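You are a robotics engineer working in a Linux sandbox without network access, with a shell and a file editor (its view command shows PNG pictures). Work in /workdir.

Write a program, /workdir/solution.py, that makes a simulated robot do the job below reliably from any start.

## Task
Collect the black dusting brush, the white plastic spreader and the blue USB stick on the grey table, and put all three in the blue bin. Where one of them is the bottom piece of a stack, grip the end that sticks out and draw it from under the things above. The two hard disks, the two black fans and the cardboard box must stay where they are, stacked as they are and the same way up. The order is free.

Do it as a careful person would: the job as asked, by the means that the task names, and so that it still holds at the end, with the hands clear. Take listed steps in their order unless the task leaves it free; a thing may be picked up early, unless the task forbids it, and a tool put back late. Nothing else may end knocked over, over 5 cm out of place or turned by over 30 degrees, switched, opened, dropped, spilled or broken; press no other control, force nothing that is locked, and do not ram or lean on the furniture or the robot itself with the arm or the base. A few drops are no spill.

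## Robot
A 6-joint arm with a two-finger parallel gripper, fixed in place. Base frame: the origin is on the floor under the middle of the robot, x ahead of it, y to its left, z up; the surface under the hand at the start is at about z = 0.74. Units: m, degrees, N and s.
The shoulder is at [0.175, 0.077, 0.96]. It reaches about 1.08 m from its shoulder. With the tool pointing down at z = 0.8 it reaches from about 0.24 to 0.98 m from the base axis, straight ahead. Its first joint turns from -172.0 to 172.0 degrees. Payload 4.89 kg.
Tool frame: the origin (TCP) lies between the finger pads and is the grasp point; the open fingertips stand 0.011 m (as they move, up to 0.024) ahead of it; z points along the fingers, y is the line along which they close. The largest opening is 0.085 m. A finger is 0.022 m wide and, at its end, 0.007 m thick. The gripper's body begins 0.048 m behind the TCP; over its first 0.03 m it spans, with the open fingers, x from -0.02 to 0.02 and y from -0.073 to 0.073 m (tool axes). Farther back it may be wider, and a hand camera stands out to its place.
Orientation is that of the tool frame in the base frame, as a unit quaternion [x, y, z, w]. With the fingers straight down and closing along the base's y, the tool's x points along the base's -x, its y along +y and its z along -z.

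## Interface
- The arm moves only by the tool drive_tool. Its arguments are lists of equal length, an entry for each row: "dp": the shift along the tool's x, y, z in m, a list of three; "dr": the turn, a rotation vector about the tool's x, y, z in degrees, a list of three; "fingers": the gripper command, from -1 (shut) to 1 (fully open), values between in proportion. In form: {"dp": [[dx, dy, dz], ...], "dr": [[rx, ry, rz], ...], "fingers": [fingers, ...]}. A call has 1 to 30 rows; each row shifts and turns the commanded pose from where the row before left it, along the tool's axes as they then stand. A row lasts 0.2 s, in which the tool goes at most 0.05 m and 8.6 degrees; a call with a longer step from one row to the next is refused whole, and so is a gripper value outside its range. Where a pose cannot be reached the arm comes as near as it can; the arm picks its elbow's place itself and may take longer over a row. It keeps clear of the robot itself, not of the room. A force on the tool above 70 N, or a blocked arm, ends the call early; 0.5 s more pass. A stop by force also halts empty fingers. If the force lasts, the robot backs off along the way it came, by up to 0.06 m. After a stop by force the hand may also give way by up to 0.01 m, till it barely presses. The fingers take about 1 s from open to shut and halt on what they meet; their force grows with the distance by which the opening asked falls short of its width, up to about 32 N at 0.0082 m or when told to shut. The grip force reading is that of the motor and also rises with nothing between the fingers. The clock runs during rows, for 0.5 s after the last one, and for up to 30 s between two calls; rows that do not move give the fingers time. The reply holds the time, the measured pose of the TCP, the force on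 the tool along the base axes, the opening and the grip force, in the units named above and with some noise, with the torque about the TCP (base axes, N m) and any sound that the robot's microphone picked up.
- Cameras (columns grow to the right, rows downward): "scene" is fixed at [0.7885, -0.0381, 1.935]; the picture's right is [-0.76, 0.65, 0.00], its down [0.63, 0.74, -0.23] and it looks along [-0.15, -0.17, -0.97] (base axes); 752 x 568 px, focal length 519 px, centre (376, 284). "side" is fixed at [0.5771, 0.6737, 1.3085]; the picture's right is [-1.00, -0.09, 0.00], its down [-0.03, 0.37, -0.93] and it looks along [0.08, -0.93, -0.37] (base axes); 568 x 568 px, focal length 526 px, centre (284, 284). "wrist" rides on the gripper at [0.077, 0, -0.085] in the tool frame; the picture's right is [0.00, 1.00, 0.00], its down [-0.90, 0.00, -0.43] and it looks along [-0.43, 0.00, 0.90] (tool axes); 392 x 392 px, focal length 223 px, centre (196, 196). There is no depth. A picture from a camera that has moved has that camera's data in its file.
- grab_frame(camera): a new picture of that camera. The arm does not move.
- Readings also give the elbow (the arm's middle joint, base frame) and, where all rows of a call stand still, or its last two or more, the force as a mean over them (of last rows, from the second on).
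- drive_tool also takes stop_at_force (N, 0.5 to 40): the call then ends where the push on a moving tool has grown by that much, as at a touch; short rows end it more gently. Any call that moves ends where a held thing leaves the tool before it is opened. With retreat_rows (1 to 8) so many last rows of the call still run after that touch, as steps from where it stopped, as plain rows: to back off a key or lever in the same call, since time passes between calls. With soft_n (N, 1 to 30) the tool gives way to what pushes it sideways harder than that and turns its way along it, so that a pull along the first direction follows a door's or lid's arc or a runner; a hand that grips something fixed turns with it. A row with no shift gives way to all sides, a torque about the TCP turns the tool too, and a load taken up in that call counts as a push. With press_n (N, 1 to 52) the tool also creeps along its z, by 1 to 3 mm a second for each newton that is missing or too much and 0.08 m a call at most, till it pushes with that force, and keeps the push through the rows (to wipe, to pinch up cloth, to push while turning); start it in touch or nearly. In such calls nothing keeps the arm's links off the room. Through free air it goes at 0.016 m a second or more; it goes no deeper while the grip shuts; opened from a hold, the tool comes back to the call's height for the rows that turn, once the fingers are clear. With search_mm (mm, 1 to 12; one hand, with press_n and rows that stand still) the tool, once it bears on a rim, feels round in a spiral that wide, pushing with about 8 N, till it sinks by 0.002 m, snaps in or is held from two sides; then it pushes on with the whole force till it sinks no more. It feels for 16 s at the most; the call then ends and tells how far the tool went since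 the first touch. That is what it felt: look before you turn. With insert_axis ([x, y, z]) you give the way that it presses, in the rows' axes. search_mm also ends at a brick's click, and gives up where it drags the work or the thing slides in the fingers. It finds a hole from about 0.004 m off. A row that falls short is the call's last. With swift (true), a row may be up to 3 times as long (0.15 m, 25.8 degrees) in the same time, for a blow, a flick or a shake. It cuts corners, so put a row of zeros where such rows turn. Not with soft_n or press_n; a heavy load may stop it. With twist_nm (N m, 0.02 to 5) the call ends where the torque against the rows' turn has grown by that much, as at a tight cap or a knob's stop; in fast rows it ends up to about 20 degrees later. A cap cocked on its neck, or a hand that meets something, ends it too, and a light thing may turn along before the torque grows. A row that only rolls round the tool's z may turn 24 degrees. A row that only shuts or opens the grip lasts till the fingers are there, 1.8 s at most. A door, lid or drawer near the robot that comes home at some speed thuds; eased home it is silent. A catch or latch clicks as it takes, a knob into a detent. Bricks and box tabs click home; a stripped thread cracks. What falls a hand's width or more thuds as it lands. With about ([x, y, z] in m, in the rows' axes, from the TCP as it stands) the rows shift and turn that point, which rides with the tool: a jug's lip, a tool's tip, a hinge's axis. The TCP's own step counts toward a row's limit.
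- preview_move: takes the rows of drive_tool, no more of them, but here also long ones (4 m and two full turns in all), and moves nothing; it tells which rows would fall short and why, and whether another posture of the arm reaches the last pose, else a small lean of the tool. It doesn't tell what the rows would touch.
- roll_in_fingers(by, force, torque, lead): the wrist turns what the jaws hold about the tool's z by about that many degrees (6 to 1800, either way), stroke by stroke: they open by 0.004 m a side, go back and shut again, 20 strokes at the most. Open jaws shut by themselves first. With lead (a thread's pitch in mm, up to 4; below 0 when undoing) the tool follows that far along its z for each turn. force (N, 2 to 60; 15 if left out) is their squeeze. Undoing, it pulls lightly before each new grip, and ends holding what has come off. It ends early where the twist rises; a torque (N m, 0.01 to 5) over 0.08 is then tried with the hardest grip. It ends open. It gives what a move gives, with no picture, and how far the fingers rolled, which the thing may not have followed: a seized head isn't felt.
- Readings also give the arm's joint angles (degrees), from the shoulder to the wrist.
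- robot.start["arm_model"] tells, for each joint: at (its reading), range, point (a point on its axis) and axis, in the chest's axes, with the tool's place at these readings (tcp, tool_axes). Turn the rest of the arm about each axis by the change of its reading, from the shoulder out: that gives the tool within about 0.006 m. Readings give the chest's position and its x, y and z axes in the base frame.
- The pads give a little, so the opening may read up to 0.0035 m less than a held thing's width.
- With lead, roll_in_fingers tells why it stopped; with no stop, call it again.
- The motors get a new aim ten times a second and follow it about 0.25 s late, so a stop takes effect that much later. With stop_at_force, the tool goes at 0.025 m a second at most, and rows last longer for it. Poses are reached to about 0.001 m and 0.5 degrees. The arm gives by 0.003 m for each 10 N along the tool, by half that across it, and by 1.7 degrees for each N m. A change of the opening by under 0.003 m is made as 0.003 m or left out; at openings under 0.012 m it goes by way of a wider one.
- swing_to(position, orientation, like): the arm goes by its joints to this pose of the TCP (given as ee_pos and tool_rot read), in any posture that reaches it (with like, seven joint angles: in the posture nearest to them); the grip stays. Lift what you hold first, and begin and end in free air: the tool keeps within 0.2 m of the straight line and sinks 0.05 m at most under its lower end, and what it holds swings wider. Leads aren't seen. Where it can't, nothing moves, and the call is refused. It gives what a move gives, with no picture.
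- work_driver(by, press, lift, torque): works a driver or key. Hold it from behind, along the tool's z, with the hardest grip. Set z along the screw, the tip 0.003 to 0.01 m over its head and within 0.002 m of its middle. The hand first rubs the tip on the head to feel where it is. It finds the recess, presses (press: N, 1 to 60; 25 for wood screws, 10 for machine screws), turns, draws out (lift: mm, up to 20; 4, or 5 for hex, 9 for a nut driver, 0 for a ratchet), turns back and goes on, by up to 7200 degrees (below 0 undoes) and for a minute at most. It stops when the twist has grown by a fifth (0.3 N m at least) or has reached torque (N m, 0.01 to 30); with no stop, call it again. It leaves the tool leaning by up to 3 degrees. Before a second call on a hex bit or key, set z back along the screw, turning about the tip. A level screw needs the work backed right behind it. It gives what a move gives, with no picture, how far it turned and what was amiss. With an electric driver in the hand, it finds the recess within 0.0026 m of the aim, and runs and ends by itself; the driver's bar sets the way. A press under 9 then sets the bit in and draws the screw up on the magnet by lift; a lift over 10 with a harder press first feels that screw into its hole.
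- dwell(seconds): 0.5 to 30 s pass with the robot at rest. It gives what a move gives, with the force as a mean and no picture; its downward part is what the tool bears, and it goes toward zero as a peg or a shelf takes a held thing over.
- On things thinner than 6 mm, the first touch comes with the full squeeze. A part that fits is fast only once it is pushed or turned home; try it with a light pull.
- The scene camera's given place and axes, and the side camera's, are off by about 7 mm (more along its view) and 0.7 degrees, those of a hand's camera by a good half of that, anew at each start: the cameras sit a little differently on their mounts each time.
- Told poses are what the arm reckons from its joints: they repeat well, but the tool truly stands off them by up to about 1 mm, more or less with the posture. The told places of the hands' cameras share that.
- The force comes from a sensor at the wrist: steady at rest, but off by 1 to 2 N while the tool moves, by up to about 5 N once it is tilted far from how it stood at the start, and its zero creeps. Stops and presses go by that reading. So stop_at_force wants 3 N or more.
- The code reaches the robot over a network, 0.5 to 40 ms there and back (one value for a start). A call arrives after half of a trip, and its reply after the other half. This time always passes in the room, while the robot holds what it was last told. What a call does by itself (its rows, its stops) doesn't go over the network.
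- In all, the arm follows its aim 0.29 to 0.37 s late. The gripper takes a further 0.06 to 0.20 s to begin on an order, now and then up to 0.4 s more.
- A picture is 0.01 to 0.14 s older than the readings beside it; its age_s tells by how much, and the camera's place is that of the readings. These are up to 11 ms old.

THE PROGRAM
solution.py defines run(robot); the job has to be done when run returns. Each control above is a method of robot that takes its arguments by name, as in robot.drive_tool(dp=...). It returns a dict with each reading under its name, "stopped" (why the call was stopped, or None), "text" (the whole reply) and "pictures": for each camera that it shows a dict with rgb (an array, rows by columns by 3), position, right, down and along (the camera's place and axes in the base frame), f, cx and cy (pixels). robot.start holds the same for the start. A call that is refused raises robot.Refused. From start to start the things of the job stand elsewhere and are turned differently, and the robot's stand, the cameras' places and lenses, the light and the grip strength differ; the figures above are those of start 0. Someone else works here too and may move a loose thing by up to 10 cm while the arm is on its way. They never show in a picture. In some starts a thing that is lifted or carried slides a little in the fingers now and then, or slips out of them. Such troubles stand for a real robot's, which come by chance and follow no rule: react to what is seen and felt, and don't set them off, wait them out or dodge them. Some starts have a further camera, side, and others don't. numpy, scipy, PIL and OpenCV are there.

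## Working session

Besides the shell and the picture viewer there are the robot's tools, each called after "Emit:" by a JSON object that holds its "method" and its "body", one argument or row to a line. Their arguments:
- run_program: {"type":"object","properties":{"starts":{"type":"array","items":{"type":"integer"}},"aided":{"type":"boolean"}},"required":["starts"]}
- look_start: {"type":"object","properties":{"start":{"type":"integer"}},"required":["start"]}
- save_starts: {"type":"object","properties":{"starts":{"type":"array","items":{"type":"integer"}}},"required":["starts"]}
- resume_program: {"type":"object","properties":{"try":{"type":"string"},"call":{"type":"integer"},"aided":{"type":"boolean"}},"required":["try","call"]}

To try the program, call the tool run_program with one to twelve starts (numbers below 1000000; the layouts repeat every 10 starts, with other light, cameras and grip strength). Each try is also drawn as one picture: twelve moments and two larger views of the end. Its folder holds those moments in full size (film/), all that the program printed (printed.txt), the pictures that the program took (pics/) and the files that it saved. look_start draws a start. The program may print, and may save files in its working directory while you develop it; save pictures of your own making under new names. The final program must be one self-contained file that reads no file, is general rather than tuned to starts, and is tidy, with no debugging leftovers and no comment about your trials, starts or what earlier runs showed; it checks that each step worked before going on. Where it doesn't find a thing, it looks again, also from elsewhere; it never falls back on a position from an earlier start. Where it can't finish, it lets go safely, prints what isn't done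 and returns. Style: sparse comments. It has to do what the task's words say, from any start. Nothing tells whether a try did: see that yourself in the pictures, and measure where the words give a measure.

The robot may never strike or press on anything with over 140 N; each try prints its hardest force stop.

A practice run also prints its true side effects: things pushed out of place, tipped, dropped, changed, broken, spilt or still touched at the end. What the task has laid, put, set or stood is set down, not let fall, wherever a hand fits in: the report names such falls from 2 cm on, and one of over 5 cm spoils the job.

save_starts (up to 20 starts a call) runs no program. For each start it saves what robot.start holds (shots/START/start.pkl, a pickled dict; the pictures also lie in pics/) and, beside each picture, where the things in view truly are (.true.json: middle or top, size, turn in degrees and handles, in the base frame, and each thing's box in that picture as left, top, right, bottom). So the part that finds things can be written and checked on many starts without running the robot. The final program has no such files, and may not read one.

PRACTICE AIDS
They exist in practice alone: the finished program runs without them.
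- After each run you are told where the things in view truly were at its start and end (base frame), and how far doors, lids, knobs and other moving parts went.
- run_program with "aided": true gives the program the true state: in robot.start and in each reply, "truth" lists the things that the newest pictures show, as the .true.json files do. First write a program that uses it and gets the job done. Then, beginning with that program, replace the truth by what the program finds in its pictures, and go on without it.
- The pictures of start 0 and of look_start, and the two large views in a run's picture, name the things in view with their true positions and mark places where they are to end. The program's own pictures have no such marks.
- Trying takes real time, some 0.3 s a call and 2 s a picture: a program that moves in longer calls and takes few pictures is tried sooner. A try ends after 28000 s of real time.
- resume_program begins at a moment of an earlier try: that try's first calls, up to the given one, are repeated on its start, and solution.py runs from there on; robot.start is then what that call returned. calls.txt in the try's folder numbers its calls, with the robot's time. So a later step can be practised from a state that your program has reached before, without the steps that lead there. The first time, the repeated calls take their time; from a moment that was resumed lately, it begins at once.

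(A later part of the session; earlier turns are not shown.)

```bash
cd /workdir && ls && wc -l src/*.py && cat src/a_geometry.py
```

```text
dev
old
pics
runs
shots
solution.py
src
start0
  263 src/a_geometry.py
  173 src/b_vision.py
  272 src/c_planning.py
  132 src/d_motion.py
  139 src/e_room.py
  259 src/f_job.py
 1238 total
"""Draws the brush, the spreader and the USB stick clear of their stacks and sets them down in the blue bin."""
from collections import Counter
from contextlib import suppress
from copy import copy
from dataclasses import dataclass, replace
from functools import lru_cache
from itertools import product

import cv2
import numpy as np
from scipy.spatial.transform import Rotation

UP = np.array([0.0, 0.0, 1.0])
TABLE_Z = 0.74


# ---------------------------------------------------------------- shapes

PROBE = np.dtype([("point", "c8"), ("normal", "c8"), ("foot", "f4"), ("crest", "f4"), ("depth", "f4"),
                  ("tone", "f4", 3), ("signed", "?")])
# Weights of log red, green and blue.
BLUE, ORANGE, LIGHT, CREAM, BROWN, ANY = np.array([(-1, 0, 1), (1, 0, -1), (0, 0.3, 0.7), (1, 0.3, -0.3),
                                                   (0.3, 0, -1), (1, 1, 1)])


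def edge(path, heights, tone, contrast, spacing, depth=1.0):
    """Probes for a step in tone across a path of complex corners, with the shape to its left and this deep."""
    probes = []
    for corner, side in zip(path, np.diff(path)):
        count = max(round(abs(side) / spacing), 3) if abs(side) > 0.006 else 0
        probes += [(corner + side * (i + 1) / (count + 1), -1j * side / abs(side), *heights, depth, tone / contrast,
                    tone is not ANY) for i in range(count)]
    return np.array(probes, PROBE)


def rectangle(x0, x1, y1, y0=None):
    y0 = -y1 if y0 is None else y0
    return np.array([x1, x0, x0, x1, x1]) + 1j * np.array([y1, y1, y0, y0, y1])


def mirrored(*side):
    """A path round the -x end of a shape, from the corners on its +y side."""
    return np.concatenate([side, np.conj(side[::-1])])


def blocks(*spans):
    """Opposite corners of blocks that are given as (x0, x1, y0, y1, height)."""
    return np.array([((x0, y0, 0), (x1, y1, height)) for x0, x1, y0, y1, height in spans])


def bars(*spans):
    return blocks(*[(x0, x1, -y, y, height) for x0, x1, y, height in spans])


@dataclass(eq=False)
class Shape:
    """Something that stands level. Its pose is (x, y, z of its foot, yaw)."""
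    name: str
    blocks: np.ndarray
    probes: np.ndarray          # on the edges that it is known by
    grain: float                # step of a search for it
    period: int                 # degrees after which it looks the same

    def __post_init__(self):
        self.size = self.blocks[:, 1].max(0)
        self.half, _, self.height = self.size
        self.corners = np.array([corner for block in self.blocks for corner in product(*block.T)])
        self.spine = np.linspace((-self.half, 0, self.height / 2), (self.half, 0, self.height / 2), 13)


@dataclass(eq=False)
class Thing(Shape):
    """A flat thing to be collected; its x axis runs from its free end to its head."""
    grips: tuple                # (x, width) for the fingers, the best first
    anchor: float               # x of the part that stands out most
    clear: float                # score from which a fit is believed at once


TABLE = Shape("table", bars((-0.6, 0.6, 0.3475, 0)), edge(rectangle(-0.6, 0.6, 0.3475), (0, 0), BLUE, 0.12, 0.086),
              0.03, 180)
BOX = Shape("box", bars((-0.085, 0.085, 0.1, 0.055)),
            edge(rectangle(-0.085, 0.085, 0.1), (0, 0.055), ORANGE, 0.25, 0.017), 0.012, 180)
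FANS = Shape("fans", bars((-0.06, 0.06, 0.06, 0.026), (-0.04, 0.04, 0.04, 0.049)),
             edge(rectangle(-0.0595, 0.0595, 0.0595), (0, 0.025), -LIGHT, 0.45, 0.011), 0.01, 90)
DISKS = Shape("disks", bars((-0.051, 0.051, 0.0735, 0.053)),
              np.hstack([edge(rectangle(*label), (0.052, 0.052), LIGHT, 0.15, 0.01)
                         for label in ((-0.04, 0.04, 0.062, -0.02), (0.011, 0.041, -0.043, -0.059))]), 0.005, 360)
STACKS = (BOX, FANS, DISKS)

BIN_FLOOR, BIN_FRONT, BIN_RIM = 0.004, 0.066, 0.125
BIN_INSIDE = np.array([0.104, 0.066])       # half length and half width at its floor
BIN_FLARE = 0.0035
RIM = rectangle(-0.114, 0.114, 0.0725)
MOUTH = np.array([(x, s * 0.069, z) for s in (-1, 1)
                  for x, z in ((-0.108, BIN_RIM), (0.108, BIN_RIM), (0.108, BIN_FRONT))[::s]])
BIN = Shape("bin", blocks((-0.118, 0.118, 0.068, 0.075, BIN_RIM), (-0.118, 0.118, -0.075, -0.068, BIN_RIM),
                          (-0.118, -0.104, -0.075, 0.075, BIN_RIM), (0.104, 0.118, -0.075, 0.075, BIN_FRONT)),
            np.hstack([edge(RIM[:4], (BIN_RIM, BIN_RIM), BLUE, 0.28, 0.017),
                       edge(RIM[3:], (BIN_FRONT, BIN_FRONT), BLUE, 0.28, 0.017)]), 0.008, 360)

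HANDLE = mirrored(0.018 + 0.0148j, -0.013 + 0.0068j, -0.0775 + 0.005j)
BRISTLES = mirrored(0.018 - 0.0148j, 0.0775 - 0.016j)
BRUSH = Thing("dusting brush", bars((-0.0775, 0.005, 0.0105, 0.008), (0.005, 0.0775, 0.016, 0.008)),
              np.hstack([edge(HANDLE, (0, 0.008), -LIGHT, 0.5, 0.0085, 0.005),
                         edge(BRISTLES, (0, 0.008), ANY, 0.3, 0.0085, 0.005)]), 0.003, 360,
              grips=((-0.028, 0.021), (-0.045, 0.021), (-0.06, 0.021), (-0.01, 0.021), (0.032, 0.031)),
              anchor=-0.028, clear=0.75)
SPATULA = np.append(mirrored(0.041 + 0.008j, 0.019 + 0.008j, 0.019 + 0.004j, -0.041 + 0.004j), 0.041 + 0.008j)
SPREADER = Thing("spreader", bars((-0.041, 0.019, 0.004, 0.005), (0.019, 0.041, 0.008, 0.005)),
                 edge(SPATULA, (0, 0.005), CREAM, 0.13, 0.0045, 0.004), 0.002, 360,
                 grips=((-0.017, 0.008), (-0.028, 0.008), (-0.003, 0.008), (0.029, 0.016)), anchor=-0.017, clear=0.8)
CASE, PLUG = rectangle(-0.029, 0.015, 0.009), rectangle(0.015, 0.029, 0.0062)
STICK = Thing("USB stick", bars((-0.029, 0.015, 0.009, 0.009), (0.015, 0.029, 0.0062, 0.007)),
              np.hstack([edge(CASE, (0, 0.008), BLUE, 0.35, 0.004, 0.006),
                         edge(PLUG, (0.002, 0.007), ANY, 0.3, 0.007, 0.005)]), 0.003, 360,
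              grips=((-0.009, 0.018), (-0.018, 0.018), (0.002, 0.018)), anchor=-0.007, clear=0.7)
THINGS = (STICK, SPREADER, BRUSH)

# How the things show on the bin's blue floor.
ON_BLUE = {
    BRUSH: replace(BRUSH, probes=np.hstack([edge(HANDLE, (0, 0.008), BROWN, 0.3, 0.0085, 0.005),
                                            edge(BRISTLES, (0, 0.008), ANY, 0.3, 0.0085, 0.005)])),
    SPREADER: replace(SPREADER, probes=edge(SPATULA, (0, 0.005), CREAM, 0.5, 0.0045, 0.004)),
    STICK: replace(STICK, anchor=0.022, probes=np.hstack([
        edge(PLUG, (0.002, 0.007), ORANGE, 0.35, 0.003, 0.005),
        edge(rectangle(-0.02, -0.001, 0.0027), (0.009, 0.009), ORANGE, 0.15, 0.006, 0.002),
        edge(CASE[:4], (0, 0.008), ANY, 0.12, 0.008, 0.003)]))}


def turn(axis, angle):
    return Rotation.from_rotvec(np.multiply.outer(angle, np.eye(3)["xyz".index(axis)])).as_matrix()


def unit(v):
    return v / np.linalg.norm(v, axis=-1, keepdims=True)


def to_world(pose, points):
    return points @ turn("z", pose[3]).T + pose[:3]


def to_local(pose, points):
    return (points - pose[:3]) @ turn("z", pose[3])


def block_distances(shape, pose, points):
    """Distances from points to each of a shape's blocks."""
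    local = to_local(pose, points)[..., None, :]
    return np.linalg.norm(local - np.clip(local, shape.blocks[:, 0], shape.blocks[:, 1]), axis=-1)


def inset(shape, pose, points):
    """How far points lie within a shape's footprint; negative outside it."""
    return (shape.size - np.abs(to_local(pose, points)))[..., :2].min(-1)


# ---------------------------------------------------------------- hand and arm

def linkage_angle(opening):
    return np.arcsin(opening / 0.1143 - 0.101)


def fingertip(opening):
    """How far the fingertips stand ahead of the TCP."""
    return 0.011 + 0.05715 * (np.cos(linkage_angle(opening)) - 0.766)


def hand_parts(opening):
    """Convex pieces of the hand in the tool frame, each as two outlines that are joined corner to corner."""
    def slab(x, y0, y1, z):
        return [(-x, y0, z), (x, y0, z), (x, y1, z), (-x, y1, z)]

    def ring(radius, z):
        return [(radius * np.cos(a), radius * np.sin(a), z) for a in np.arange(12) * np.pi / 6]

    y, tip = opening / 2, fingertip(opening)
    crank = np.radians(33.2) - linkage_angle(opening)
    ky, kz = 0.0306 + 0.0317 * np.cos(crank), -0.0839 + 0.0317 * np.sin(crank)
    side = [(slab(0.011, y, y + 0.0075, tip), slab(0.011, y, y + 0.0135, tip - 0.008)),
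            (slab(0.011, y, y + 0.0135, tip - 0.008), slab(0.011, y, y + 0.0145, tip - 0.038)),
            (slab(0.0135, y + 0.012, y + 0.029, tip - 0.04), slab(0.009, ky - 0.01, ky + 0.0075, kz + 0.004)),
            (slab(0.0125, ky - 0.01, ky + 0.0075, kz + 0.002), slab(0.0125, 0.025, 0.042, -0.09)),
            (slab(0.0195, y + 0.001, y + 0.014, tip - 0.037), slab(0.0195, 0.005, 0.02, -0.078))]
    camera = [(0.1, -0.099), (0.09, -0.077), (0.065, -0.091), (0.075, -0.115)]
    parts = [np.array(part) * (1, s, 1) for part in side for s in (-1, 1)]
    return parts + [np.array(part) for part in (
        (slab(0.0175, -0.02, 0.02, -0.048), slab(0.0175, -0.042, 0.042, -0.085)),
        (ring(0.03, -0.085), ring(0.0385, -0.1)),
        (ring(0.0385, -0.1), ring(0.0385, -0.16)),
        (slab(0.005, -0.006, 0.006, -0.123) + np.array([0.037, 0, 0]),
         slab(0.005, -0.006, 0.006, -0.098) + np.array([0.07, 0, 0])),
        [[(x, y, z) for x, z in camera] for y in (-0.014, 0.014)])]


@lru_cache
def hand_points(opening):
    points = []
    for a, b in hand_parts(opening):
        count = int(np.linalg.norm(a - b, axis=1).max() / 0.012) + 2
        points.append(np.linspace(a, b, count).reshape(-1, 3))
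    return np.concatenate(points)


def tool_rotation(yaw, pitch=0.0):
    """Fingers down and the camera toward yaw; a positive pitch raises the camera's side."""
    return turn("z", yaw) @ turn("x", np.pi) @ turn("y", pitch)


class Kinematics:
    """Closed-form model of the arm in its elbow-up posture."""

    def __init__(self, start):
        model = start["arm_model"]
        first, _, _, elbow, wrist1, wrist2, _ = np.array(model["point"])
        angle = np.radians(model["at"][0])
        plane = np.array([[np.cos(angle), np.sin(angle), 0], UP])
        self.origin = first + start["chest position"]
        self.upper = np.linalg.norm(plane @ (elbow - first))
        self.fore = np.linalg.norm(plane @ (wrist1 - elbow))
        self.offset = (wrist2 - first) @ np.cross(UP, plane[0])
        to_tcp = model["tcp"] - wrist2
        self.hand = to_tcp @ np.array(model["axis"][6])
        self.link = abs(to_tcp @ np.array(model["axis"][5]))
        self.limits = np.radians(np.delete(model["range"], 2, axis=0))

    def joints(self, position, rotation):
        z = rotation[..., 2]
        centre = position - self.hand * z - self.origin
        radius = np.maximum(np.linalg.norm(centre[..., :2], axis=-1), self.offset)
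        pan = np.arctan2(centre[..., 1], centre[..., 0]) - np.arcsin(self.offset / radius)
        out = np.stack([np.cos(pan), np.sin(pan), 0 * pan], -1)
        across = np.cross(UP, out)
        link = unit(np.cross(z, across))
        wrist = centre - self.link * link
        r, h = (wrist * out).sum(-1), wrist[..., 2]
        bend = np.arccos(np.clip((r * r + h * h - self.upper ** 2 - self.fore ** 2) / (2 * self.upper * self.fore), -1, 1))
        lift = np.arctan2(r, h) - np.arctan2(self.fore * np.sin(bend), self.upper + self.fore * np.cos(bend))
        wrist1 = lift + bend + np.arctan2(link[..., 2], (link * out).sum(-1))
        wrist2 = np.arccos(np.clip((z * across).sum(-1), -1, 1))
        roll = np.arctan2((link * rotation[..., 1]).sum(-1), -(link * rotation[..., 0]).sum(-1))
        return np.stack([pan, lift, bend, wrist1, wrist2, roll], -1)

    def frames(self, q):
        """The chain of link ends from the shoulder to the TCP, and the tool's rotation."""
        pan, lift, bend, wrist1, wrist2, roll = q
        base = turn("z", pan)
        across = base[:, 1]
        elbow = self.origin + self.upper * (base @ turn("y", lift))[:, 2]
        wrist = elbow + self.fore * (base @ turn("y", lift + bend))[:, 2]
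        flange = base @ turn("y", lift + bend - wrist1)
        rotation = flange @ turn("x", np.pi / 2 - wrist2) @ tool_rotation(np.pi) @ turn("z", roll)
        shift = self.offset * across
        centre = wrist + shift + self.link * flange[:, 0]
        chain = [self.origin + shift, elbow + shift, elbow, wrist, wrist + shift, centre,
                 centre + self.hand * rotation[:, 2]]
        return np.array(chain), rotation

    def ease(self, position, rotation):
        """Degrees left to the nearest joint limit, a stretched elbow or a folded wrist."""
        q = self.joints(position, rotation)
        low = np.maximum(self.limits[:, 0], np.radians([-180, -180, 8, 0, 30, -180]))
        high = np.minimum(self.limits[:, 1], np.radians([180, 180, 155, 185, 150, 180]))
        return np.degrees(np.minimum(q - low, high - q).min(-1))
```

```bash
cd /workdir && cat src/b_vision.py
```

```text
# ---------------------------------------------------------------- vision

PAD_THICK = 0.0013
LINK_RADII = (0.075, 0.075, 0.065, 0.06, 0.06)


@dataclass
class Sighting:
    pose: np.ndarray
    score: float
    share: float        # of its edges that is in sight


class View:
    """A picture and its camera. shift corrects the camera's given place, in its own axes."""

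    def __init__(self, picture, shift=(0, 0, 0)):
        self.axes = np.column_stack([picture[name] for name in ("right", "down", "along")]).astype(np.float32)
        self.origin = (picture["position"] + self.axes @ shift).astype(np.float32)
        self.focal = float(picture["f"])
        self.centre = np.array([picture["cx"], picture["cy"]], np.float32) - 0.5
        self.colours = np.log(cv2.GaussianBlur(picture["rgb"].astype(np.float32), (0, 0), 0.6) + 8)

    def project(self, points):
        local = (points - self.origin) @ self.axes
        return self.focal * local[..., :2] / np.maximum(local[..., 2:], 0.01) + self.centre

    def read(self, pixels):
        """Log colours at an array of pixels; NaN where nothing is in sight."""
        return cv2.remap(self.colours, pixels.astype(np.float32), None, cv2.INTER_LINEAR, borderValue=(np.nan,) * 3)

    def sample(self, places, heights):
        return self.read(self.project(np.stack(np.broadcast_arrays(places.real, places.imag, heights), -1)))

    def hide(self, points):
        if ((points - self.origin) @ self.axes[:, 2]).min() > 0.01:
            hull = cv2.convexHull(self.project(points).round().astype(np.int32))
            cv2.fillConvexPoly(self.colours, hull, (np.nan,) * 3)

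    def hide_hand(self, position, rotation, opening):
        for part in hand_parts(opening):
            self.hide(part.reshape(-1, 3) @ rotation.T + position)

    def hide_arm(self, chain):
        ball = unit(np.array([p for p in product((-1, 0, 1), repeat=3) if any(p)]))
        for a, b, radius in zip(chain, chain[1:], LINK_RADII):
            self.hide(np.concatenate([a + radius * ball, b + radius * ball]))

    def covered_by(self, corners):
        pixels = self.project(corners).round().astype(np.int32)
        return cv2.fillPoly(np.zeros(self.colours.shape[:2], np.uint8), [pixels], 1) > 0

    def without(self, poses):
        """A copy in which the shapes at these poses are hidden."""
        view = copy(self)
        view.colours = self.colours.copy()
        for shape, pose in poses.items():
            view.hide(to_world(pose, shape.corners))
        return view

    def through(self, corners):
        """A copy that shows only what is seen through a polygon."""
        view = copy(self)
        view.colours = np.where(self.covered_by(corners)[..., None], self.colours, np.float32(np.nan))
        return view

    def rate(self, shape, poses, reach):
        """For each pose, how clearly the shape's edges show (at best 1) and the share of them that is in sight."""
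        probes, poses, reach = shape.probes, poses.astype(np.float32), np.float32(reach)
        spin = np.exp(1j * poses[:, 3:])
        places, outward = poses[:, :1] + 1j * poses[:, 1:2] + spin * probes["point"], spin * probes["normal"]
        # A wall that faces the camera ends the silhouette with its foot, any other with its top.
        facing = ((complex(*self.origin[:2]) - places) * outward.conj()).real > 0
        heights = poses[:, 2:3] + np.where(facing, probes["foot"], probes["crest"])
        inside = self.sample(places - np.minimum(reach, probes["depth"]) * outward, heights)
        red, green, blue = np.moveaxis((inside - self.sample(places + reach * outward, heights)) * probes["tone"], -1, 0)
        marks = np.where(probes["signed"], red + green + blue, np.maximum.reduce(np.abs([red, green, blue])))
        seen = np.isfinite(marks).sum(1)
        return np.nansum(np.tanh(marks), axis=1) / (seen + 2), seen / len(probes)

    def finest_reach(self, pose):
        return max(1.5 * np.linalg.norm(pose[:3] - self.origin) / self.focal, 0.0016)

    def judge(self, shape, pose):
        score, share = self.rate(shape, pose[None], self.finest_reach(pose))
        return Sighting(pose, score[0], share[0])

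    def search(self, shape, places, z, yaws, least_share, anchor=0.0, near=None):
        """The best fit of a shape whose point at x = anchor lies about at one of the places."""
        def merit(poses, reach):
            score, share = self.rate(shape, poses, reach)
            strayed = 0 if near is None else 2 * offset(shape, poses, near)
            return score * np.minimum(share / least_share, 1) - strayed

        rough = []
        for yaw in yaws:
            centres = places - anchor * np.exp(1j * yaw)
            poses = np.column_stack(np.broadcast_arrays(centres.real, centres.imag, z, yaw))
            merits = merit(poses, max(shape.grain, self.finest_reach(poses[0])))
            rough.append((merits.max(), *poses[merits.argmax()]))
        poses = np.array(sorted(rough)[-24:])[:, 1:]
        moves = np.array(list(product((0, -1, 1), (0, -1, 1), (0,), (0, -1, 1)))) * (1, 1, 1, 1 / shape.half)
        for step in shape.grain * 0.7 ** np.arange(1, 12):
            tries = poses[:, None] + step * moves
            merits = merit(tries.reshape(-1, 4), max(1.4 * step, self.finest_reach(poses[-1]))).reshape(len(poses), -1)
            poses = tries[np.arange(len(poses)), merits.argmax(1)]
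        best = self.judge(shape, poses[merits.max(1).argmax()])
        best.score *= min(best.share / least_share, 1)
        return best

    def find(self, shape, places, z, least_share=0.5):
        if shape in STACKS:
            patch = self.sample(places[:, None] + grid(np.zeros(4), 0.03, 0.03, 0.01), z + shape.height).mean(-1)
            pattern = np.nan_to_num(np.abs(np.diff(patch)).clip(0, 0.3)).mean(1)
            places = places[np.argsort(-pattern)[:500]] if shape is DISKS else places[np.isfinite(patch).mean(1) > 0.6]
        yaws = np.radians(np.linspace(0, shape.period, int(np.radians(shape.period) * shape.half / shape.grain / 1.2),
                                      endpoint=False))
        return self.search(shape, places, z, yaws, least_share)

    def find_thing(self, thing, places, z, least_share=0.5):
        """Tries only places that stand out from their surroundings as its anchor would."""
        ring = np.append(0, 1.2 * thing.grips[0][1] * np.exp(2j * np.pi * np.arange(8) / 8))
        tones = np.concatenate([self.sample(part[:, None] + ring, z + thing.height / 2) @ thing.probes["tone"][0]
                                for part in np.array_split(places, len(places) // 30000 + 1)])
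        relief = np.sort(np.nan_to_num(np.tanh(tones[:, :1] - tones[:, 1:]), nan=0.3))[:, 2:].mean(1)
        likely = np.argsort(-relief)[:700]
        return self.search(thing, places[likely], z, np.radians(np.arange(0, 360, 5)), least_share, thing.anchor)

    def refine(self, shape, pose, span, least_share=0.3):
        yaws = pose[3] + np.radians(np.arange(-9, 10, 3))
        return self.search(shape, grid(pose, span, span, shape.grain / 2), pose[2], yaws, least_share, near=pose)

    def face_bin(self, sighting, span):
        """Of the two ways round that the bin may stand, the one whose mouth covers the blue in the picture best."""
        blue = np.tanh((self.colours @ BLUE - 0.65) / 0.2)
        return max(sighting, self.refine(BIN, sighting.pose + (0, 0, 0, np.pi), span),
                   key=lambda candidate: np.nansum(blue[self.covered_by(to_world(candidate.pose, MOUTH))]))


def offset(shape, poses, other):
    """About how far a shape's ends move between poses."""
    return np.linalg.norm(poses[..., :3] - other[:3], axis=-1) + shape.half * np.abs(np.sin((poses[..., 3] - other[3]) / 2))


def grid(pose, half_length, half_width, step):
    """Places that cover a rectangle round a pose, as complex numbers."""
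    x, y = (np.linspace(-half, half, 2 * int(half / step) + 1) for half in (half_length, half_width))
    return complex(*pose[:2]) + np.exp(1j * pose[3]) * (x[:, None] + 1j * y).ravel()


def calibrate_on_pads(view, position, rotation, opening):
    """The hand camera's shift at which the open jaws' dark pads fit the picture, and how clearly they show."""
    y, z = opening / 2, fingertip(opening)
    path = np.array([(-0.011, y, z - 0.036), (-0.011, y, z), (0.011, y, z), (0.011, y + PAD_THICK, z),
                     (0.011, y + PAD_THICK, z - 0.036)])
    edges = np.stack([path[[0, 1, 3]], path[[1, 2, 4]]])
    edges = np.concatenate([edges, edges[::-1] * (1, -1, 1)], axis=1) @ rotation.T + position
    along = unit(np.diff(view.project(edges), axis=0))
    outward = np.tile(along[0, :, ::-1] * (1, -1), (12, 1))
    local = (np.linspace(*edges, 16)[2:-2].reshape(-1, 3) - view.origin) @ view.axes

    shift = np.zeros(3)
    moves = np.array(list(product(range(-5, 6), repeat=3))) * (1, 1, 2)
    for step, reach in ((0.0022, 3.5), (0.0006, 2.0), (0.00015, 1.2)):
        shifts = shift + step * moves
        points = local - shifts[:, None]
        pixels = view.focal * points[..., :2] / points[..., 2:] + view.centre
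        rises = (np.exp(view.read(pixels + reach * outward)) - np.exp(view.read(pixels - reach * outward))).mean(-1)
        merits = np.nan_to_num(np.tanh(rises / 60)).mean(1)
        shift = shifts[merits.argmax()]
    return shift, merits.max()
```

```bash
cd /workdir && cat src/c_planning.py
```

```text
# ---------------------------------------------------------------- planning

HOVER = BIN_RIM + 0.07          # of the TCP over the table, when it travels
SPREAD = 0.022                  # by which the jaws stand wider than a thing before they shut
RELEASE = 0.01                  # by which they open to let go
RAMP = np.radians(14)           # at which a thing is drawn from under a stack
COVERED = 0.008                 # the length from which it counts as lying under one
ROOM = 0.013                    # clearance that is wanted round the hand
MIN_ROOM = 0.003
MIN_EASE = 5.0
IN_PLACE = np.zeros((1, 3))


@dataclass(frozen=True)
class Grip:
    """Fingers across a thing at a place along it; the camera is toward its head (side 1) or its free end (-1)."""
    thing: Thing
    place: float
    width: float
    side: int
    pitch: float

    @property
    def rotation(self):
        return tool_rotation(0.0 if self.side > 0 else np.pi, self.pitch)

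    @property
    def position(self):
        # A leaning finger meets a thin thing with its lower corner.
        corner = 0.007 * np.clip(self.pitch / np.radians(15), -1, 1) * self.side
        tip = np.array([self.place + corner, 0, 0.0007 + 0.011 * abs(np.sin(self.pitch))])
        return tip - fingertip(self.width) * self.rotation[:, 2]

    def held_corners(self, position, rotation):
        return (self.thing.corners - self.position) @ self.rotation @ rotation.T + position


@dataclass
class Pick:
    grip: Grip
    opening: float
    skew: float         # by which the shutting fingers turn the thing
    draw: float
    ramp: float
    cost: float         # before the room round it is known

    def turned(self, pose):
        centre = to_world(pose, np.array([self.grip.place, 0, 0]))
        yaw = pose[3] + self.skew
        return np.append(centre - self.grip.place * turn("z", yaw)[:, 0], yaw)

    def tool_poses(self, pose):
        """At the grip, with the free end raised round the head's tip, and after the pull."""
        pose, grip = self.turned(pose), self.grip
        pivot, tilt, spin = np.array([grip.thing.half, 0, 0]), turn("y", self.ramp), turn("z", pose[3])
        raised = pivot + tilt @ (grip.position - pivot)
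        return [(to_world(pose, grip.position), spin @ grip.rotation),
                *[(to_world(pose, raised - (draw, 0, 0)), spin @ tilt @ grip.rotation) for draw in (0.0, self.draw)]]


@dataclass
class Placing:
    """The tool's pose in the bin's frame."""
    position: np.ndarray
    rotation: np.ndarray
    cost: float

    def tool_pose(self, bin_pose):
        return to_world(bin_pose, self.position), turn("z", bin_pose[3]) @ self.rotation


def above(position):
    return np.append(position[:2], TABLE_Z + HOVER)


def shortfall(room, least=MIN_ROOM):
    return np.where(room > least, (np.maximum(ROOM - room, 0) / 0.003) ** 2, np.inf)


def clearance(points, poses, level, shifts=IN_PLACE):
    """For each shift of the points, their least distance to whatever stands higher than the level."""
    room = np.ones(len(shifts))
    for shape, pose in poses.items():
        high = pose[2] + shape.blocks[:, 1, 2] > level + 0.003
        near = block_distances(shape, pose, points).min(1) < 2 * ROOM + np.linalg.norm(shifts, axis=1).max()
        near &= points[:, 2] < pose[2] + shape.height + ROOM
        if high.any() and near.any():
            room = np.minimum(room, block_distances(shape, pose, points[near] + shifts[:, None])[..., high].min((1, 2)))
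    return room


def path_ease(kinematics, path):
    positions, rotations = map(np.array, zip(*path, *[(above(position), rotation) for position, rotation in path]))
    return kinematics.ease(positions, rotations).min()


def covered_length(thing, pose, poses):
    """How far the thing has to go toward its free end till its head is out from under every stack."""
    shifts = np.arange(-0.04, 2 * thing.half, 0.002)
    head = to_world(pose, np.array([[(thing.half - s, y * thing.size[1], 0) for y in (-1, 1)] for s in shifts]))
    under = np.any([inset(stack, poses[stack], head).max(1) > 0 for stack in STACKS], axis=0)
    return shifts[under].max() if under.any() and pose[2] < TABLE_Z + 0.01 else shifts[0]


def pick_options(thing, pose, poses, failed):
    """All ways to grip the thing, the plainest first."""
    covered = covered_length(thing, pose, poses)
    draw = covered + 0.02 if covered > -0.015 else 0.0
    ramp = RAMP if covered > COVERED else 0.0
    pitches = np.radians([0, 8, -8, 16, -16, 24, -24, 32, -32])
    skews = np.radians([0] if ramp else [0, 12, -12, 24, -24, 35, -35, 45, -45])
    options = []
    for (rank, (place, width)), side, pitch, skew, spread in product(enumerate(thing.grips), (-1, 1), pitches, skews,
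                                                                     (SPREAD, SPREAD / 2)):
        opening = round((width + 0.022 * abs(np.sin(skew))) / np.cos(skew) + spread, 3)
        cost = 3 * min(rank, 2) + (16 if ramp else 8) * pitch ** 2 + 25 * skew ** 2 + 2 * (spread < SPREAD)
        cost += sum(4 * (grip.place == place) + 2 * (grip.side == side) for grip in failed)
        if opening < 0.075:
            options.append(Pick(Grip(thing, place, width, side, pitch), opening, skew, 0.0 if skew else draw, ramp, cost))
    return sorted(options, key=lambda option: option.cost)


def pick_costs(kinematics, pick, pose, poses, shifts=IN_PLACE):
    """What a pick costs with the room and reach that it has, for each shift of the thing."""
    grip, path = pick.grip, pick.tool_poses(pose)
    ease = path_ease(kinematics, path)
    costs = np.full(len(shifts), pick.cost + max(0, 15 - ease) / 5 if ease > MIN_EASE else np.inf)
    if pick.skew:
        spine = to_world(pick.turned(pose), grip.thing.spine)
        costs[clearance(spine, poses, pose[2] + 0.015, shifts) < grip.width / 3] = np.inf
    open_to = np.isfinite(costs)
    if open_to.any():
        openings = (pick.opening, grip.width, grip.width) if pick.draw else (pick.opening,)
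        points = np.concatenate([hand_points(w) @ r.T + p for w, (p, r) in zip(openings, path)])
        costs[open_to] += shortfall(clearance(points, poses, pose[2], shifts[open_to]))
    return costs


def plan_pick(kinematics, thing, pose, poses, laid, failed):
    """The grip that serves best for both taking the thing and setting it down, or None."""
    best, least, placings = None, np.inf, {}
    for pick in pick_options(thing, pose, poses, failed):
        cost = pick_costs(kinematics, pick, pose, poses)[0] if pick.cost < least else np.inf
        if cost < least:
            if pick.grip not in placings:
                placings[pick.grip] = plan_placing(kinematics, pick.grip, poses[BIN], laid)
            if placings[pick.grip] and cost + placings[pick.grip].cost < least:
                best, least = pick, cost + placings[pick.grip].cost
    return best


def plan_placing(kinematics, grip, bin_pose, laid):
    """The best way to stand the held thing on the bin's floor, clear of the laid shapes' poses, or None."""
    thing = grip.thing
    points = np.concatenate([hand_points(grip.width + RELEASE) @ grip.rotation.T, thing.corners - grip.position])
    spine = thing.spine - grip.position
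    others = [to_local(bin_pose, to_world(pose, shape.spine)) for shape, pose in laid]
    spins = turn("z", np.radians(np.arange(0, 360, 5)))
    shares = np.array(list(product(np.linspace(0, 1, 5), (0, 0.5, 1))))
    best = None
    for dip, roll in product(np.radians([0, 7, -7, 14, -14, 21, -21]), np.radians([0, 10, -10, 20, -20])):
        tilt = turn("y", dip) @ turn("x", roll)
        tilted = points @ tilt.T
        height = BIN_FLOOR - tilted[:, 2].min()
        fall = (spine.mean(0) @ tilt.T)[2] + height - BIN_FLOOR - thing.height / 2
        lean = np.degrees(np.arccos(-(tilt @ grip.rotation)[2, 2]))
        fixed = (fall / 0.006) ** 2 + (lean / 40) ** 2
        if fall > 0.015 or lean > 36 or (best and fixed > best.cost):
            continue
        tilted = tilted[tilted[:, 2] + height < BIN_RIM + 0.01] + height * UP
        walls = BIN_INSIDE + np.outer(tilted[:, 2] / BIN_RIM, (0, BIN_FLARE))
        flat = (tilted @ spins.transpose(0, 2, 1))[..., :2]
        low, high = (-walls - flat).max(1), (walls - flat).min(1)
        room = ((high - low) / 2).min(1)
        fits = room > MIN_ROOM
        if not fits.any():
            continue
        keep = np.minimum(room[fits, None], (ROOM + 0.004, ROOM))
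        low, high = low[fits] + keep, high[fits] - keep
        xy = low[:, None] + (high - low)[:, None] * shares
        positions = np.dstack([xy, np.full(xy.shape[:2], height)])
        turns = (spins[fits] @ tilt)[:, None]
        rotations = turn("z", bin_pose[3]) @ turns @ grip.rotation
        ease = np.minimum(*[kinematics.ease(to_world(bin_pose, positions + up * UP), rotations)
                            for up in (0, HOVER - height)])
        cost = fixed + shortfall(room[fits, None]) + np.maximum(20 - ease, 0) / 5 + 0.2 * np.abs(shares - 0.5).sum(1)
        lying = spine @ turns.swapaxes(-1, -2) + positions[:, :, None]
        for other in others:
            gaps = np.linalg.norm(lying[..., None, :2] - other[:, :2], axis=-1).min((-1, -2))
            apart = np.linalg.norm((lying.mean(-2) - other.mean(0))[..., :2], axis=-1)
            cost += np.clip(2 - gaps / 0.015, 0, 1.5) + np.maximum(0.07 - apart, 0) / 0.02
        cost[ease < MIN_EASE] = np.inf
        i, j = np.unravel_index(cost.argmin(), cost.shape)
        if cost[i, j] < (best.cost if best else np.inf):
            best = Placing(positions[i, j], turns[i, 0] @ grip.rotation, cost[i, j])
    return best


def slide_goals(kinematics, thing, pose, poses, table):
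    """Shifts that are open to a thing, and for each how hard it would then be to grip."""
    places = grid(np.array([0, 0, 0, poses[BIN][3]]), 0.072, 0.072, 0.009)
    shifts = np.column_stack([places.real, places.imag, np.zeros(len(places))])
    spine = to_world(pose, thing.spine)
    rooms = np.array([clearance(spine, poses, pose[2] + 0.015, share * shifts) for share in np.linspace(0, 1, 12)])
    free = (rooms.min(0) > rooms[0] - 0.002) | (rooms.min(0) > thing.size[1])
    free &= (np.abs(places) > 0.005) & (inset(TABLE, table, spine + shifts[:, None]).min(1) > 0.02)
    shifts = shifts[free]
    costs = 100 - 1000 * rooms[-1, free]
    for pick in pick_options(thing, pose, poses, [])[1::2]:
        open_to = costs > pick.cost
        if open_to.any():
            costs[open_to] = np.minimum(costs[open_to], pick_costs(kinematics, pick, pose, poses, shifts[open_to]))
    return shifts, costs + 40 * np.linalg.norm(shifts, axis=1)


def plan_slide(kinematics, thing, pose, poses, table):
    """A pose in which the shut fingers rest on the thing, and the shift that makes room for a grip; or None."""
    shifts, goal_costs = slide_goals(kinematics, thing, pose, poses, table)
    face = np.array(list(product(np.linspace(-0.011, 0.011, 7), (-0.006, 0, 0.006), [0])))
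    spots = np.array(list(product(np.linspace(-0.8, 0.8, 7) * thing.half, (0, -0.006, 0.006, -0.012, 0.012), [0])))
    leans = [(0, 0), *product(np.radians([10, 20, 30]), np.radians(np.arange(0, 360, 45)))]
    best, least = None, np.inf
    for (lean, way), yaw in product(leans, np.radians(np.arange(0, 360, 20))):
        rotation = turn("z", way) @ turn("y", lean) @ tool_rotation(yaw)
        tips = face @ rotation.T
        bearing = block_distances(thing, np.zeros(4), spots[:, None] + tips * (1, 1, 0)).min(-1) == 0
        contact = np.where(bearing, tips[:, 2], 1).min(1)
        rests = (bearing.sum(1) > 3) & (contact - tips[:, 2].min() < thing.height - 0.002)
        rotation = turn("z", pose[3]) @ rotation
        centre = pose[:3] + (thing.height - tips[:, 2].min()) * UP - fingertip(0.0) * rotation[:, 2]
        if not (len(shifts) and rests.any()) or path_ease(kinematics, [(centre, rotation)]) < MIN_EASE:
            continue
        points = hand_points(0.0) @ rotation.T + centre
        starts = to_world(pose, spots[rests]) - pose[:3]
        costs = (shortfall(clearance(points, poses, pose[2] + 0.01, starts), MIN_ROOM / 2) + 10 * lean ** 2
                 + np.abs(spots[rests]) @ (30, 400, 0))
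        start = starts[costs.argmin()]
        if costs.min() + goal_costs.min() < least:
            costs = costs.min() + goal_costs + shortfall(clearance(points + start, poses, pose[2] + 0.01, shifts))
            costs[kinematics.ease(centre + start + shifts, rotation) < MIN_EASE] = np.inf
            if costs.min() < least:
                best, least = (centre + start, rotation, shifts[costs.argmin()]), costs.min()
    return best


def plan_route(kinematics, start, goal, poses, table):
    """A point to pass, so that what is carried stays well over the table and wide of the stacks."""
    places = grid(table, *TABLE.size[:2], 0.04)
    vias = np.vstack([np.column_stack([places.real, places.imag, np.full(len(places), goal[2])]), (start + goal) / 2])
    cost = 0
    for end in (start, goal):
        points = np.linspace(end, vias, 12)
        reach = np.linalg.norm((points - kinematics.origin)[..., :2], axis=-1)
        nearness = [1 + inset(shape, poses[shape], points) / 0.07 for shape in (BIN, *STACKS)]
        nearness += [1.5 - inset(TABLE, table, points) / 0.08, (0.33 - reach) / 0.03, (reach - 0.86) / 0.03]
        cost += np.linalg.norm(vias - end, axis=1) * (1 + 4 * np.clip(nearness, 0, 1.5).sum(0).mean(0))
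    return vias[cost.argmin()]


def plan_look(kinematics, joints, point):
    """A pose near these joint angles from which the hand's camera looks down on the point, or None."""
    across = unit(np.cross(point - kinematics.origin, UP))
    leans, yaws = np.radians(list(product((0, 8, 16, 24, 32), range(0, 360, 15)))).T
    rotations = Rotation.from_rotvec(np.outer(leans, across)).as_matrix() @ turn("z", yaws) @ tool_rotation(0.0)
    positions = point - rotations @ (0.035, 0, 0.3)
    slant = np.linalg.norm((positions + rotations @ (0.077, 0, -0.085) - point)[:, :2], axis=1)
    ease = kinematics.ease(positions, rotations)
    way = np.abs(kinematics.joints(positions, rotations) - joints).max(1)
    best = np.argmin(2 * leans + 20 * slant + np.maximum(20 - ease, 0) / 5 + 0.3 * way + 100 * (ease < MIN_EASE))
    return (positions[best], rotations[best]) if ease[best] > MIN_EASE else None
```

```bash
cd /workdir && cat src/d_motion.py src/e_room.py
```

```text
# ---------------------------------------------------------------- motion

OPEN = 0.085


def finger_command(opening):
    return float(np.clip(2 * opening / OPEN - 1, -1, 1))


class Setback(Exception):
    """A step did not come out as planned."""


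class DeadEnd(Setback):
    """No way on was found."""


class Arm:
    def __init__(self, robot):
        self.robot = robot
        self.state = robot.start
        self.kinematics = Kinematics(robot.start)
        self.fingers = 1.0
        self.grip = None

    @property
    def position(self):
        return np.array(self.state["ee_pos"])

    @property
    def rotation(self):
        return Rotation.from_quat(self.state["tool_rot"]).as_matrix()

    @property
    def opening(self):
        return self.state["opening"]

    @property
    def joints(self):
        return np.radians(np.delete(self.state["joint angles"], 2))

    def drive(self, shifts, turns, **options):
        """Runs the rows and tells whether something stopped them."""
        for i in range(0, len(shifts), 30):
            dp, dr = (np.asarray(rows[i:i + 30], float).tolist() for rows in (shifts, turns))
            self.state = self.robot.drive_tool(dp=dp, dr=dr, fingers=[self.fingers] * len(dp), **options)
            if self.state["stopped"]:
                return True
        return False

    def follow(self, poses, step, **options):
        shifts, turns = [], []
        position, rotation = self.position, self.rotation
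        for goal, aim in poses:
            twist = Rotation.from_matrix(rotation.T @ aim).as_rotvec()
            count = int(max(np.linalg.norm(goal - position) / step, np.degrees(np.linalg.norm(twist)) / 8)) + 1
            for i in range(count):
                axes = rotation @ Rotation.from_rotvec(twist * i / count).as_matrix()
                shifts.append((goal - position) @ axes / count)
                turns.append(np.degrees(twist) / count)
            position, rotation = goal, aim
        still = [np.zeros(3)] * 2
        return self.drive(shifts + still, turns + still, **options)

    def move(self, position, rotation, step=0.04):
        self.follow([(position, rotation)], step)
        self.check_arrival(position)

    def check_arrival(self, position):
        if self.grip:
            self.check_hold()
        if self.state["stopped"] or np.linalg.norm(self.position - position) > 0.015:
            raise Setback("the arm fell short")

    def feel(self, position, rotation, step=0.003, force=4):
        """Goes toward a pose and tells whether it touched something on the way."""
        return self.follow([(position, rotation)], step, stop_at_force=force)

    def rise(self):
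        """Goes straight up to the height of travel, or as near to it as the arm reaches."""
        for z in np.arange(TABLE_Z + HOVER, self.position[2] + 0.004, -0.01):
            position = np.append(self.position[:2], z)
            if self.kinematics.ease(position, self.rotation) > -5:
                self.follow([(position, self.rotation)], 0.025)
                return

    def travel(self, position, rotation, via=None):
        """Crosses free air on straight lines, turning the hand the way that its joints allow."""
        corners = np.array([self.position, (self.position + position) / 2 if via is None else via, position])
        lengths = np.append(0, np.linalg.norm(np.diff(corners, axis=0), axis=1).cumsum())
        begin, end = self.joints, self.kinematics.joints(position, rotation)
        count = int(max(lengths[-1] / 0.04, np.degrees(np.abs(end - begin).max()) / 7)) + 1
        poses = []
        for share in np.arange(1, count) / count:
            chain, aim = self.kinematics.frames(begin + share * (end - begin))
            point = np.array([np.interp(share * lengths[-1], lengths, values) for values in corners.T])
            if self.kinematics.ease(point, aim) < 0:
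                point = np.append(chain[-1, :2], max(point[2], chain[-1, 2]))
            poses.append((point, aim))
        self.follow(poses + [(position, rotation)], 0.045)
        self.check_arrival(position)

    def set_jaws(self, opening):
        self.fingers = finger_command(opening)
        self.drive(np.zeros((1, 3)), np.zeros((1, 3)))

    def holds(self):
        return self.grip is not None and self.opening > 0.003 and "left the tool" not in str(self.state["stopped"])

    def check_hold(self):
        if not self.holds():
            raise Setback("it is not in the fingers")

    def grasp(self, grip):
        self.grip = grip
        self.set_jaws(0.0)
        self.check_hold()
        if self.opening > grip.width + 0.008:
            raise Setback("it sits askew in the fingers")

    def release(self):
        self.grip = None
        self.set_jaws(self.opening + RELEASE)

    def look_at(self, point):
        """Brings the hand's camera high over a point, and tells whether it could."""
        pose = plan_look(self.kinematics, self.joints, point)
        if pose:
            self.travel(*pose)
        return bool(pose)


# ---------------------------------------------------------------- the room

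FIXTURES = (BIN, *STACKS)
CLEAR = 0.66        # the score from which a fixture's fit is believed
LIKELY = 0.58       # the score from which a thing's fit is worth a closer look


def best_of(sightings):
    return max(sightings, key=lambda sighting: sighting.score, default=Sighting(np.zeros(4), -1.0, 0.0))


class Room:
    """Where the table, the bin and the stacks stand, kept up to date by looking."""

    def __init__(self, arm):
        self.arm = arm
        self.shift, self.pad_fit = np.zeros(3), 0.3
        self.table = None
        self.afar = {}          # poses as the scene camera has them
        self.poses = {}         # the same, corrected by the hand's camera
        self.checked = set()

    def in_bin(self, pose):
        return inset(BIN, self.poses[BIN], pose[:3]) > 0 and pose[2] > TABLE_Z

    def view(self, camera):
        arm = self.arm
        picture = arm.robot.grab_frame(camera=camera)["pictures"][camera]
        view = View(picture)
        if camera == "scene":
            view.hide_arm(arm.kinematics.frames(arm.joints)[0])
        else:
            if arm.opening > 0.08:
                shift, fit = calibrate_on_pads(view, arm.position, arm.rotation, arm.opening)
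                if fit > self.pad_fit:
                    self.shift, self.pad_fit = shift, fit
            view = View(picture, self.shift)
        view.hide_hand(arm.position, arm.rotation, arm.opening)
        if arm.holds():
            view.hide(arm.grip.held_corners(arm.position, arm.rotation))
        return view

    def places(self, shape):
        return grid(self.table, *(TABLE.size[:2] - max(shape.size[:2].min(), 0.02)), shape.grain)

    def look_over(self):
        """Takes a scene picture and searches it for whatever is unknown or no longer where it was."""
        view = self.view("scene")
        if self.table is None:
            sighting = view.find(TABLE, grid(np.zeros(4), 1.2, 1.2, TABLE.grain), TABLE_Z)
            if sighting.score < 0.4:
                return view
            self.table = sighting.pose
        for shape in FIXTURES:
            needed = CLEAR
            if shape in self.afar:
                before = view.judge(shape, self.afar[shape])
                if before.share < 0.4 or before.score > 0.55:
                    continue
                needed = max(CLEAR, before.score + 0.2)
            others = {other: pose for other, pose in self.afar.items() if other is not shape}
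            sighting = view.without(others).find(shape, self.places(shape), TABLE_Z)
            if sighting.score > needed:
                self.afar[shape] = self.poses[shape] = sighting.pose
                self.checked.discard(shape)
        return view

    def look_close(self):
        """Takes a picture from the hand and corrects the poses of what it shows well."""
        view = self.view("wrist")
        for shape, pose in self.poses.items():
            known = shape in self.checked
            if (known or shape is not BIN) and view.judge(shape, pose).share > 0.33:
                sighting = view.refine(shape, pose, 0.012 if known else 0.04)
                if sighting.score > 0.76:
                    self.poses[shape] = sighting.pose
                    self.checked.add(shape)
                elif shape is BIN and sighting.score < 0.55:
                    self.checked.discard(BIN)
        return view

    def check_bin(self):
        """Looks down on the bin to learn just where it stands and which end is its low front."""
        for span in (0.045, 0.12):
            if not self.arm.look_at(self.poses[BIN][:3]):
                raise Setback("the bin is out of reach")
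            view = self.view("wrist")
            sighting = view.face_bin(view.refine(BIN, self.poses[BIN], span, 0.6), 0.045)
            if sighting.score > CLEAR:
                self.poses[BIN] = sighting.pose
                self.checked.add(BIN)
                return
        raise Setback("the bin is not where it was seen")

    def lookouts(self):
        """Points all over the reachable part of the table."""
        bearings = np.radians(np.arange(-90, 91, 30))
        for radius, turns in ((0.45, bearings), (0.75, bearings[::-1])):
            for rotation in turn("z", turns):
                point = np.append((self.arm.kinematics.origin + radius * rotation[:, 0])[:2], TABLE_Z)
                if rotation[0, 0] > 0.7 if self.table is None else inset(TABLE, self.table, point) > -0.05:
                    yield point

    def survey(self):
        """Looks, with the arm in other places if need be, till the bin and all stacks are known."""
        view = self.look_over()
        for point in self.lookouts():
            if len(self.poses) == len(FIXTURES):
                break
            if self.arm.look_at(point):
                view = self.look_over()
        if len(self.poses) < len(FIXTURES):
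            raise Setback("not seen: " + ", ".join(shape.name for shape in FIXTURES if shape not in self.poses))
        return view

    def spot_from_afar(self, view, thing):
        """The thing on the table, in a scene picture."""
        sighting = view.without(self.afar).find_thing(thing, self.places(thing), TABLE_Z)
        nearest = min(self.afar, key=lambda shape: np.linalg.norm(self.afar[shape][:2] - sighting.pose[:2]))
        sighting.pose[:2] += self.poses[nearest][:2] - self.afar[nearest][:2]
        return sighting

    def spot(self, view, thing, on_stacks):
        """The thing on the table or in the bin, else perhaps on top of a stack, in a picture from the hand."""
        sightings = [view.without(self.poses).find_thing(thing, self.places(thing), TABLE_Z)]
        inside = view.through(to_world(self.poses[BIN], MOUTH))
        floor = grid(self.poses[BIN], *BIN_INSIDE, 0.002)
        floor = floor[inside.sample(floor[None], TABLE_Z + 2 * BIN_FLOOR)[0] @ BLUE < 0.22]
        if len(floor) > 3:
            sightings.append(inside.find_thing(ON_BLUE[thing], floor, TABLE_Z + BIN_FLOOR, 0.7))
        if on_stacks and best_of(sightings).score < thing.clear:
            for stack in STACKS:
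                top = grid(self.poses[stack], *stack.size[:2], thing.grain)
                sighting = view.without({BIN: self.poses[BIN]}).find_thing(thing, top, TABLE_Z + stack.height, 0.9)
                if sighting.score > thing.clear:
                    sightings.append(sighting)
        return best_of(sightings)
```

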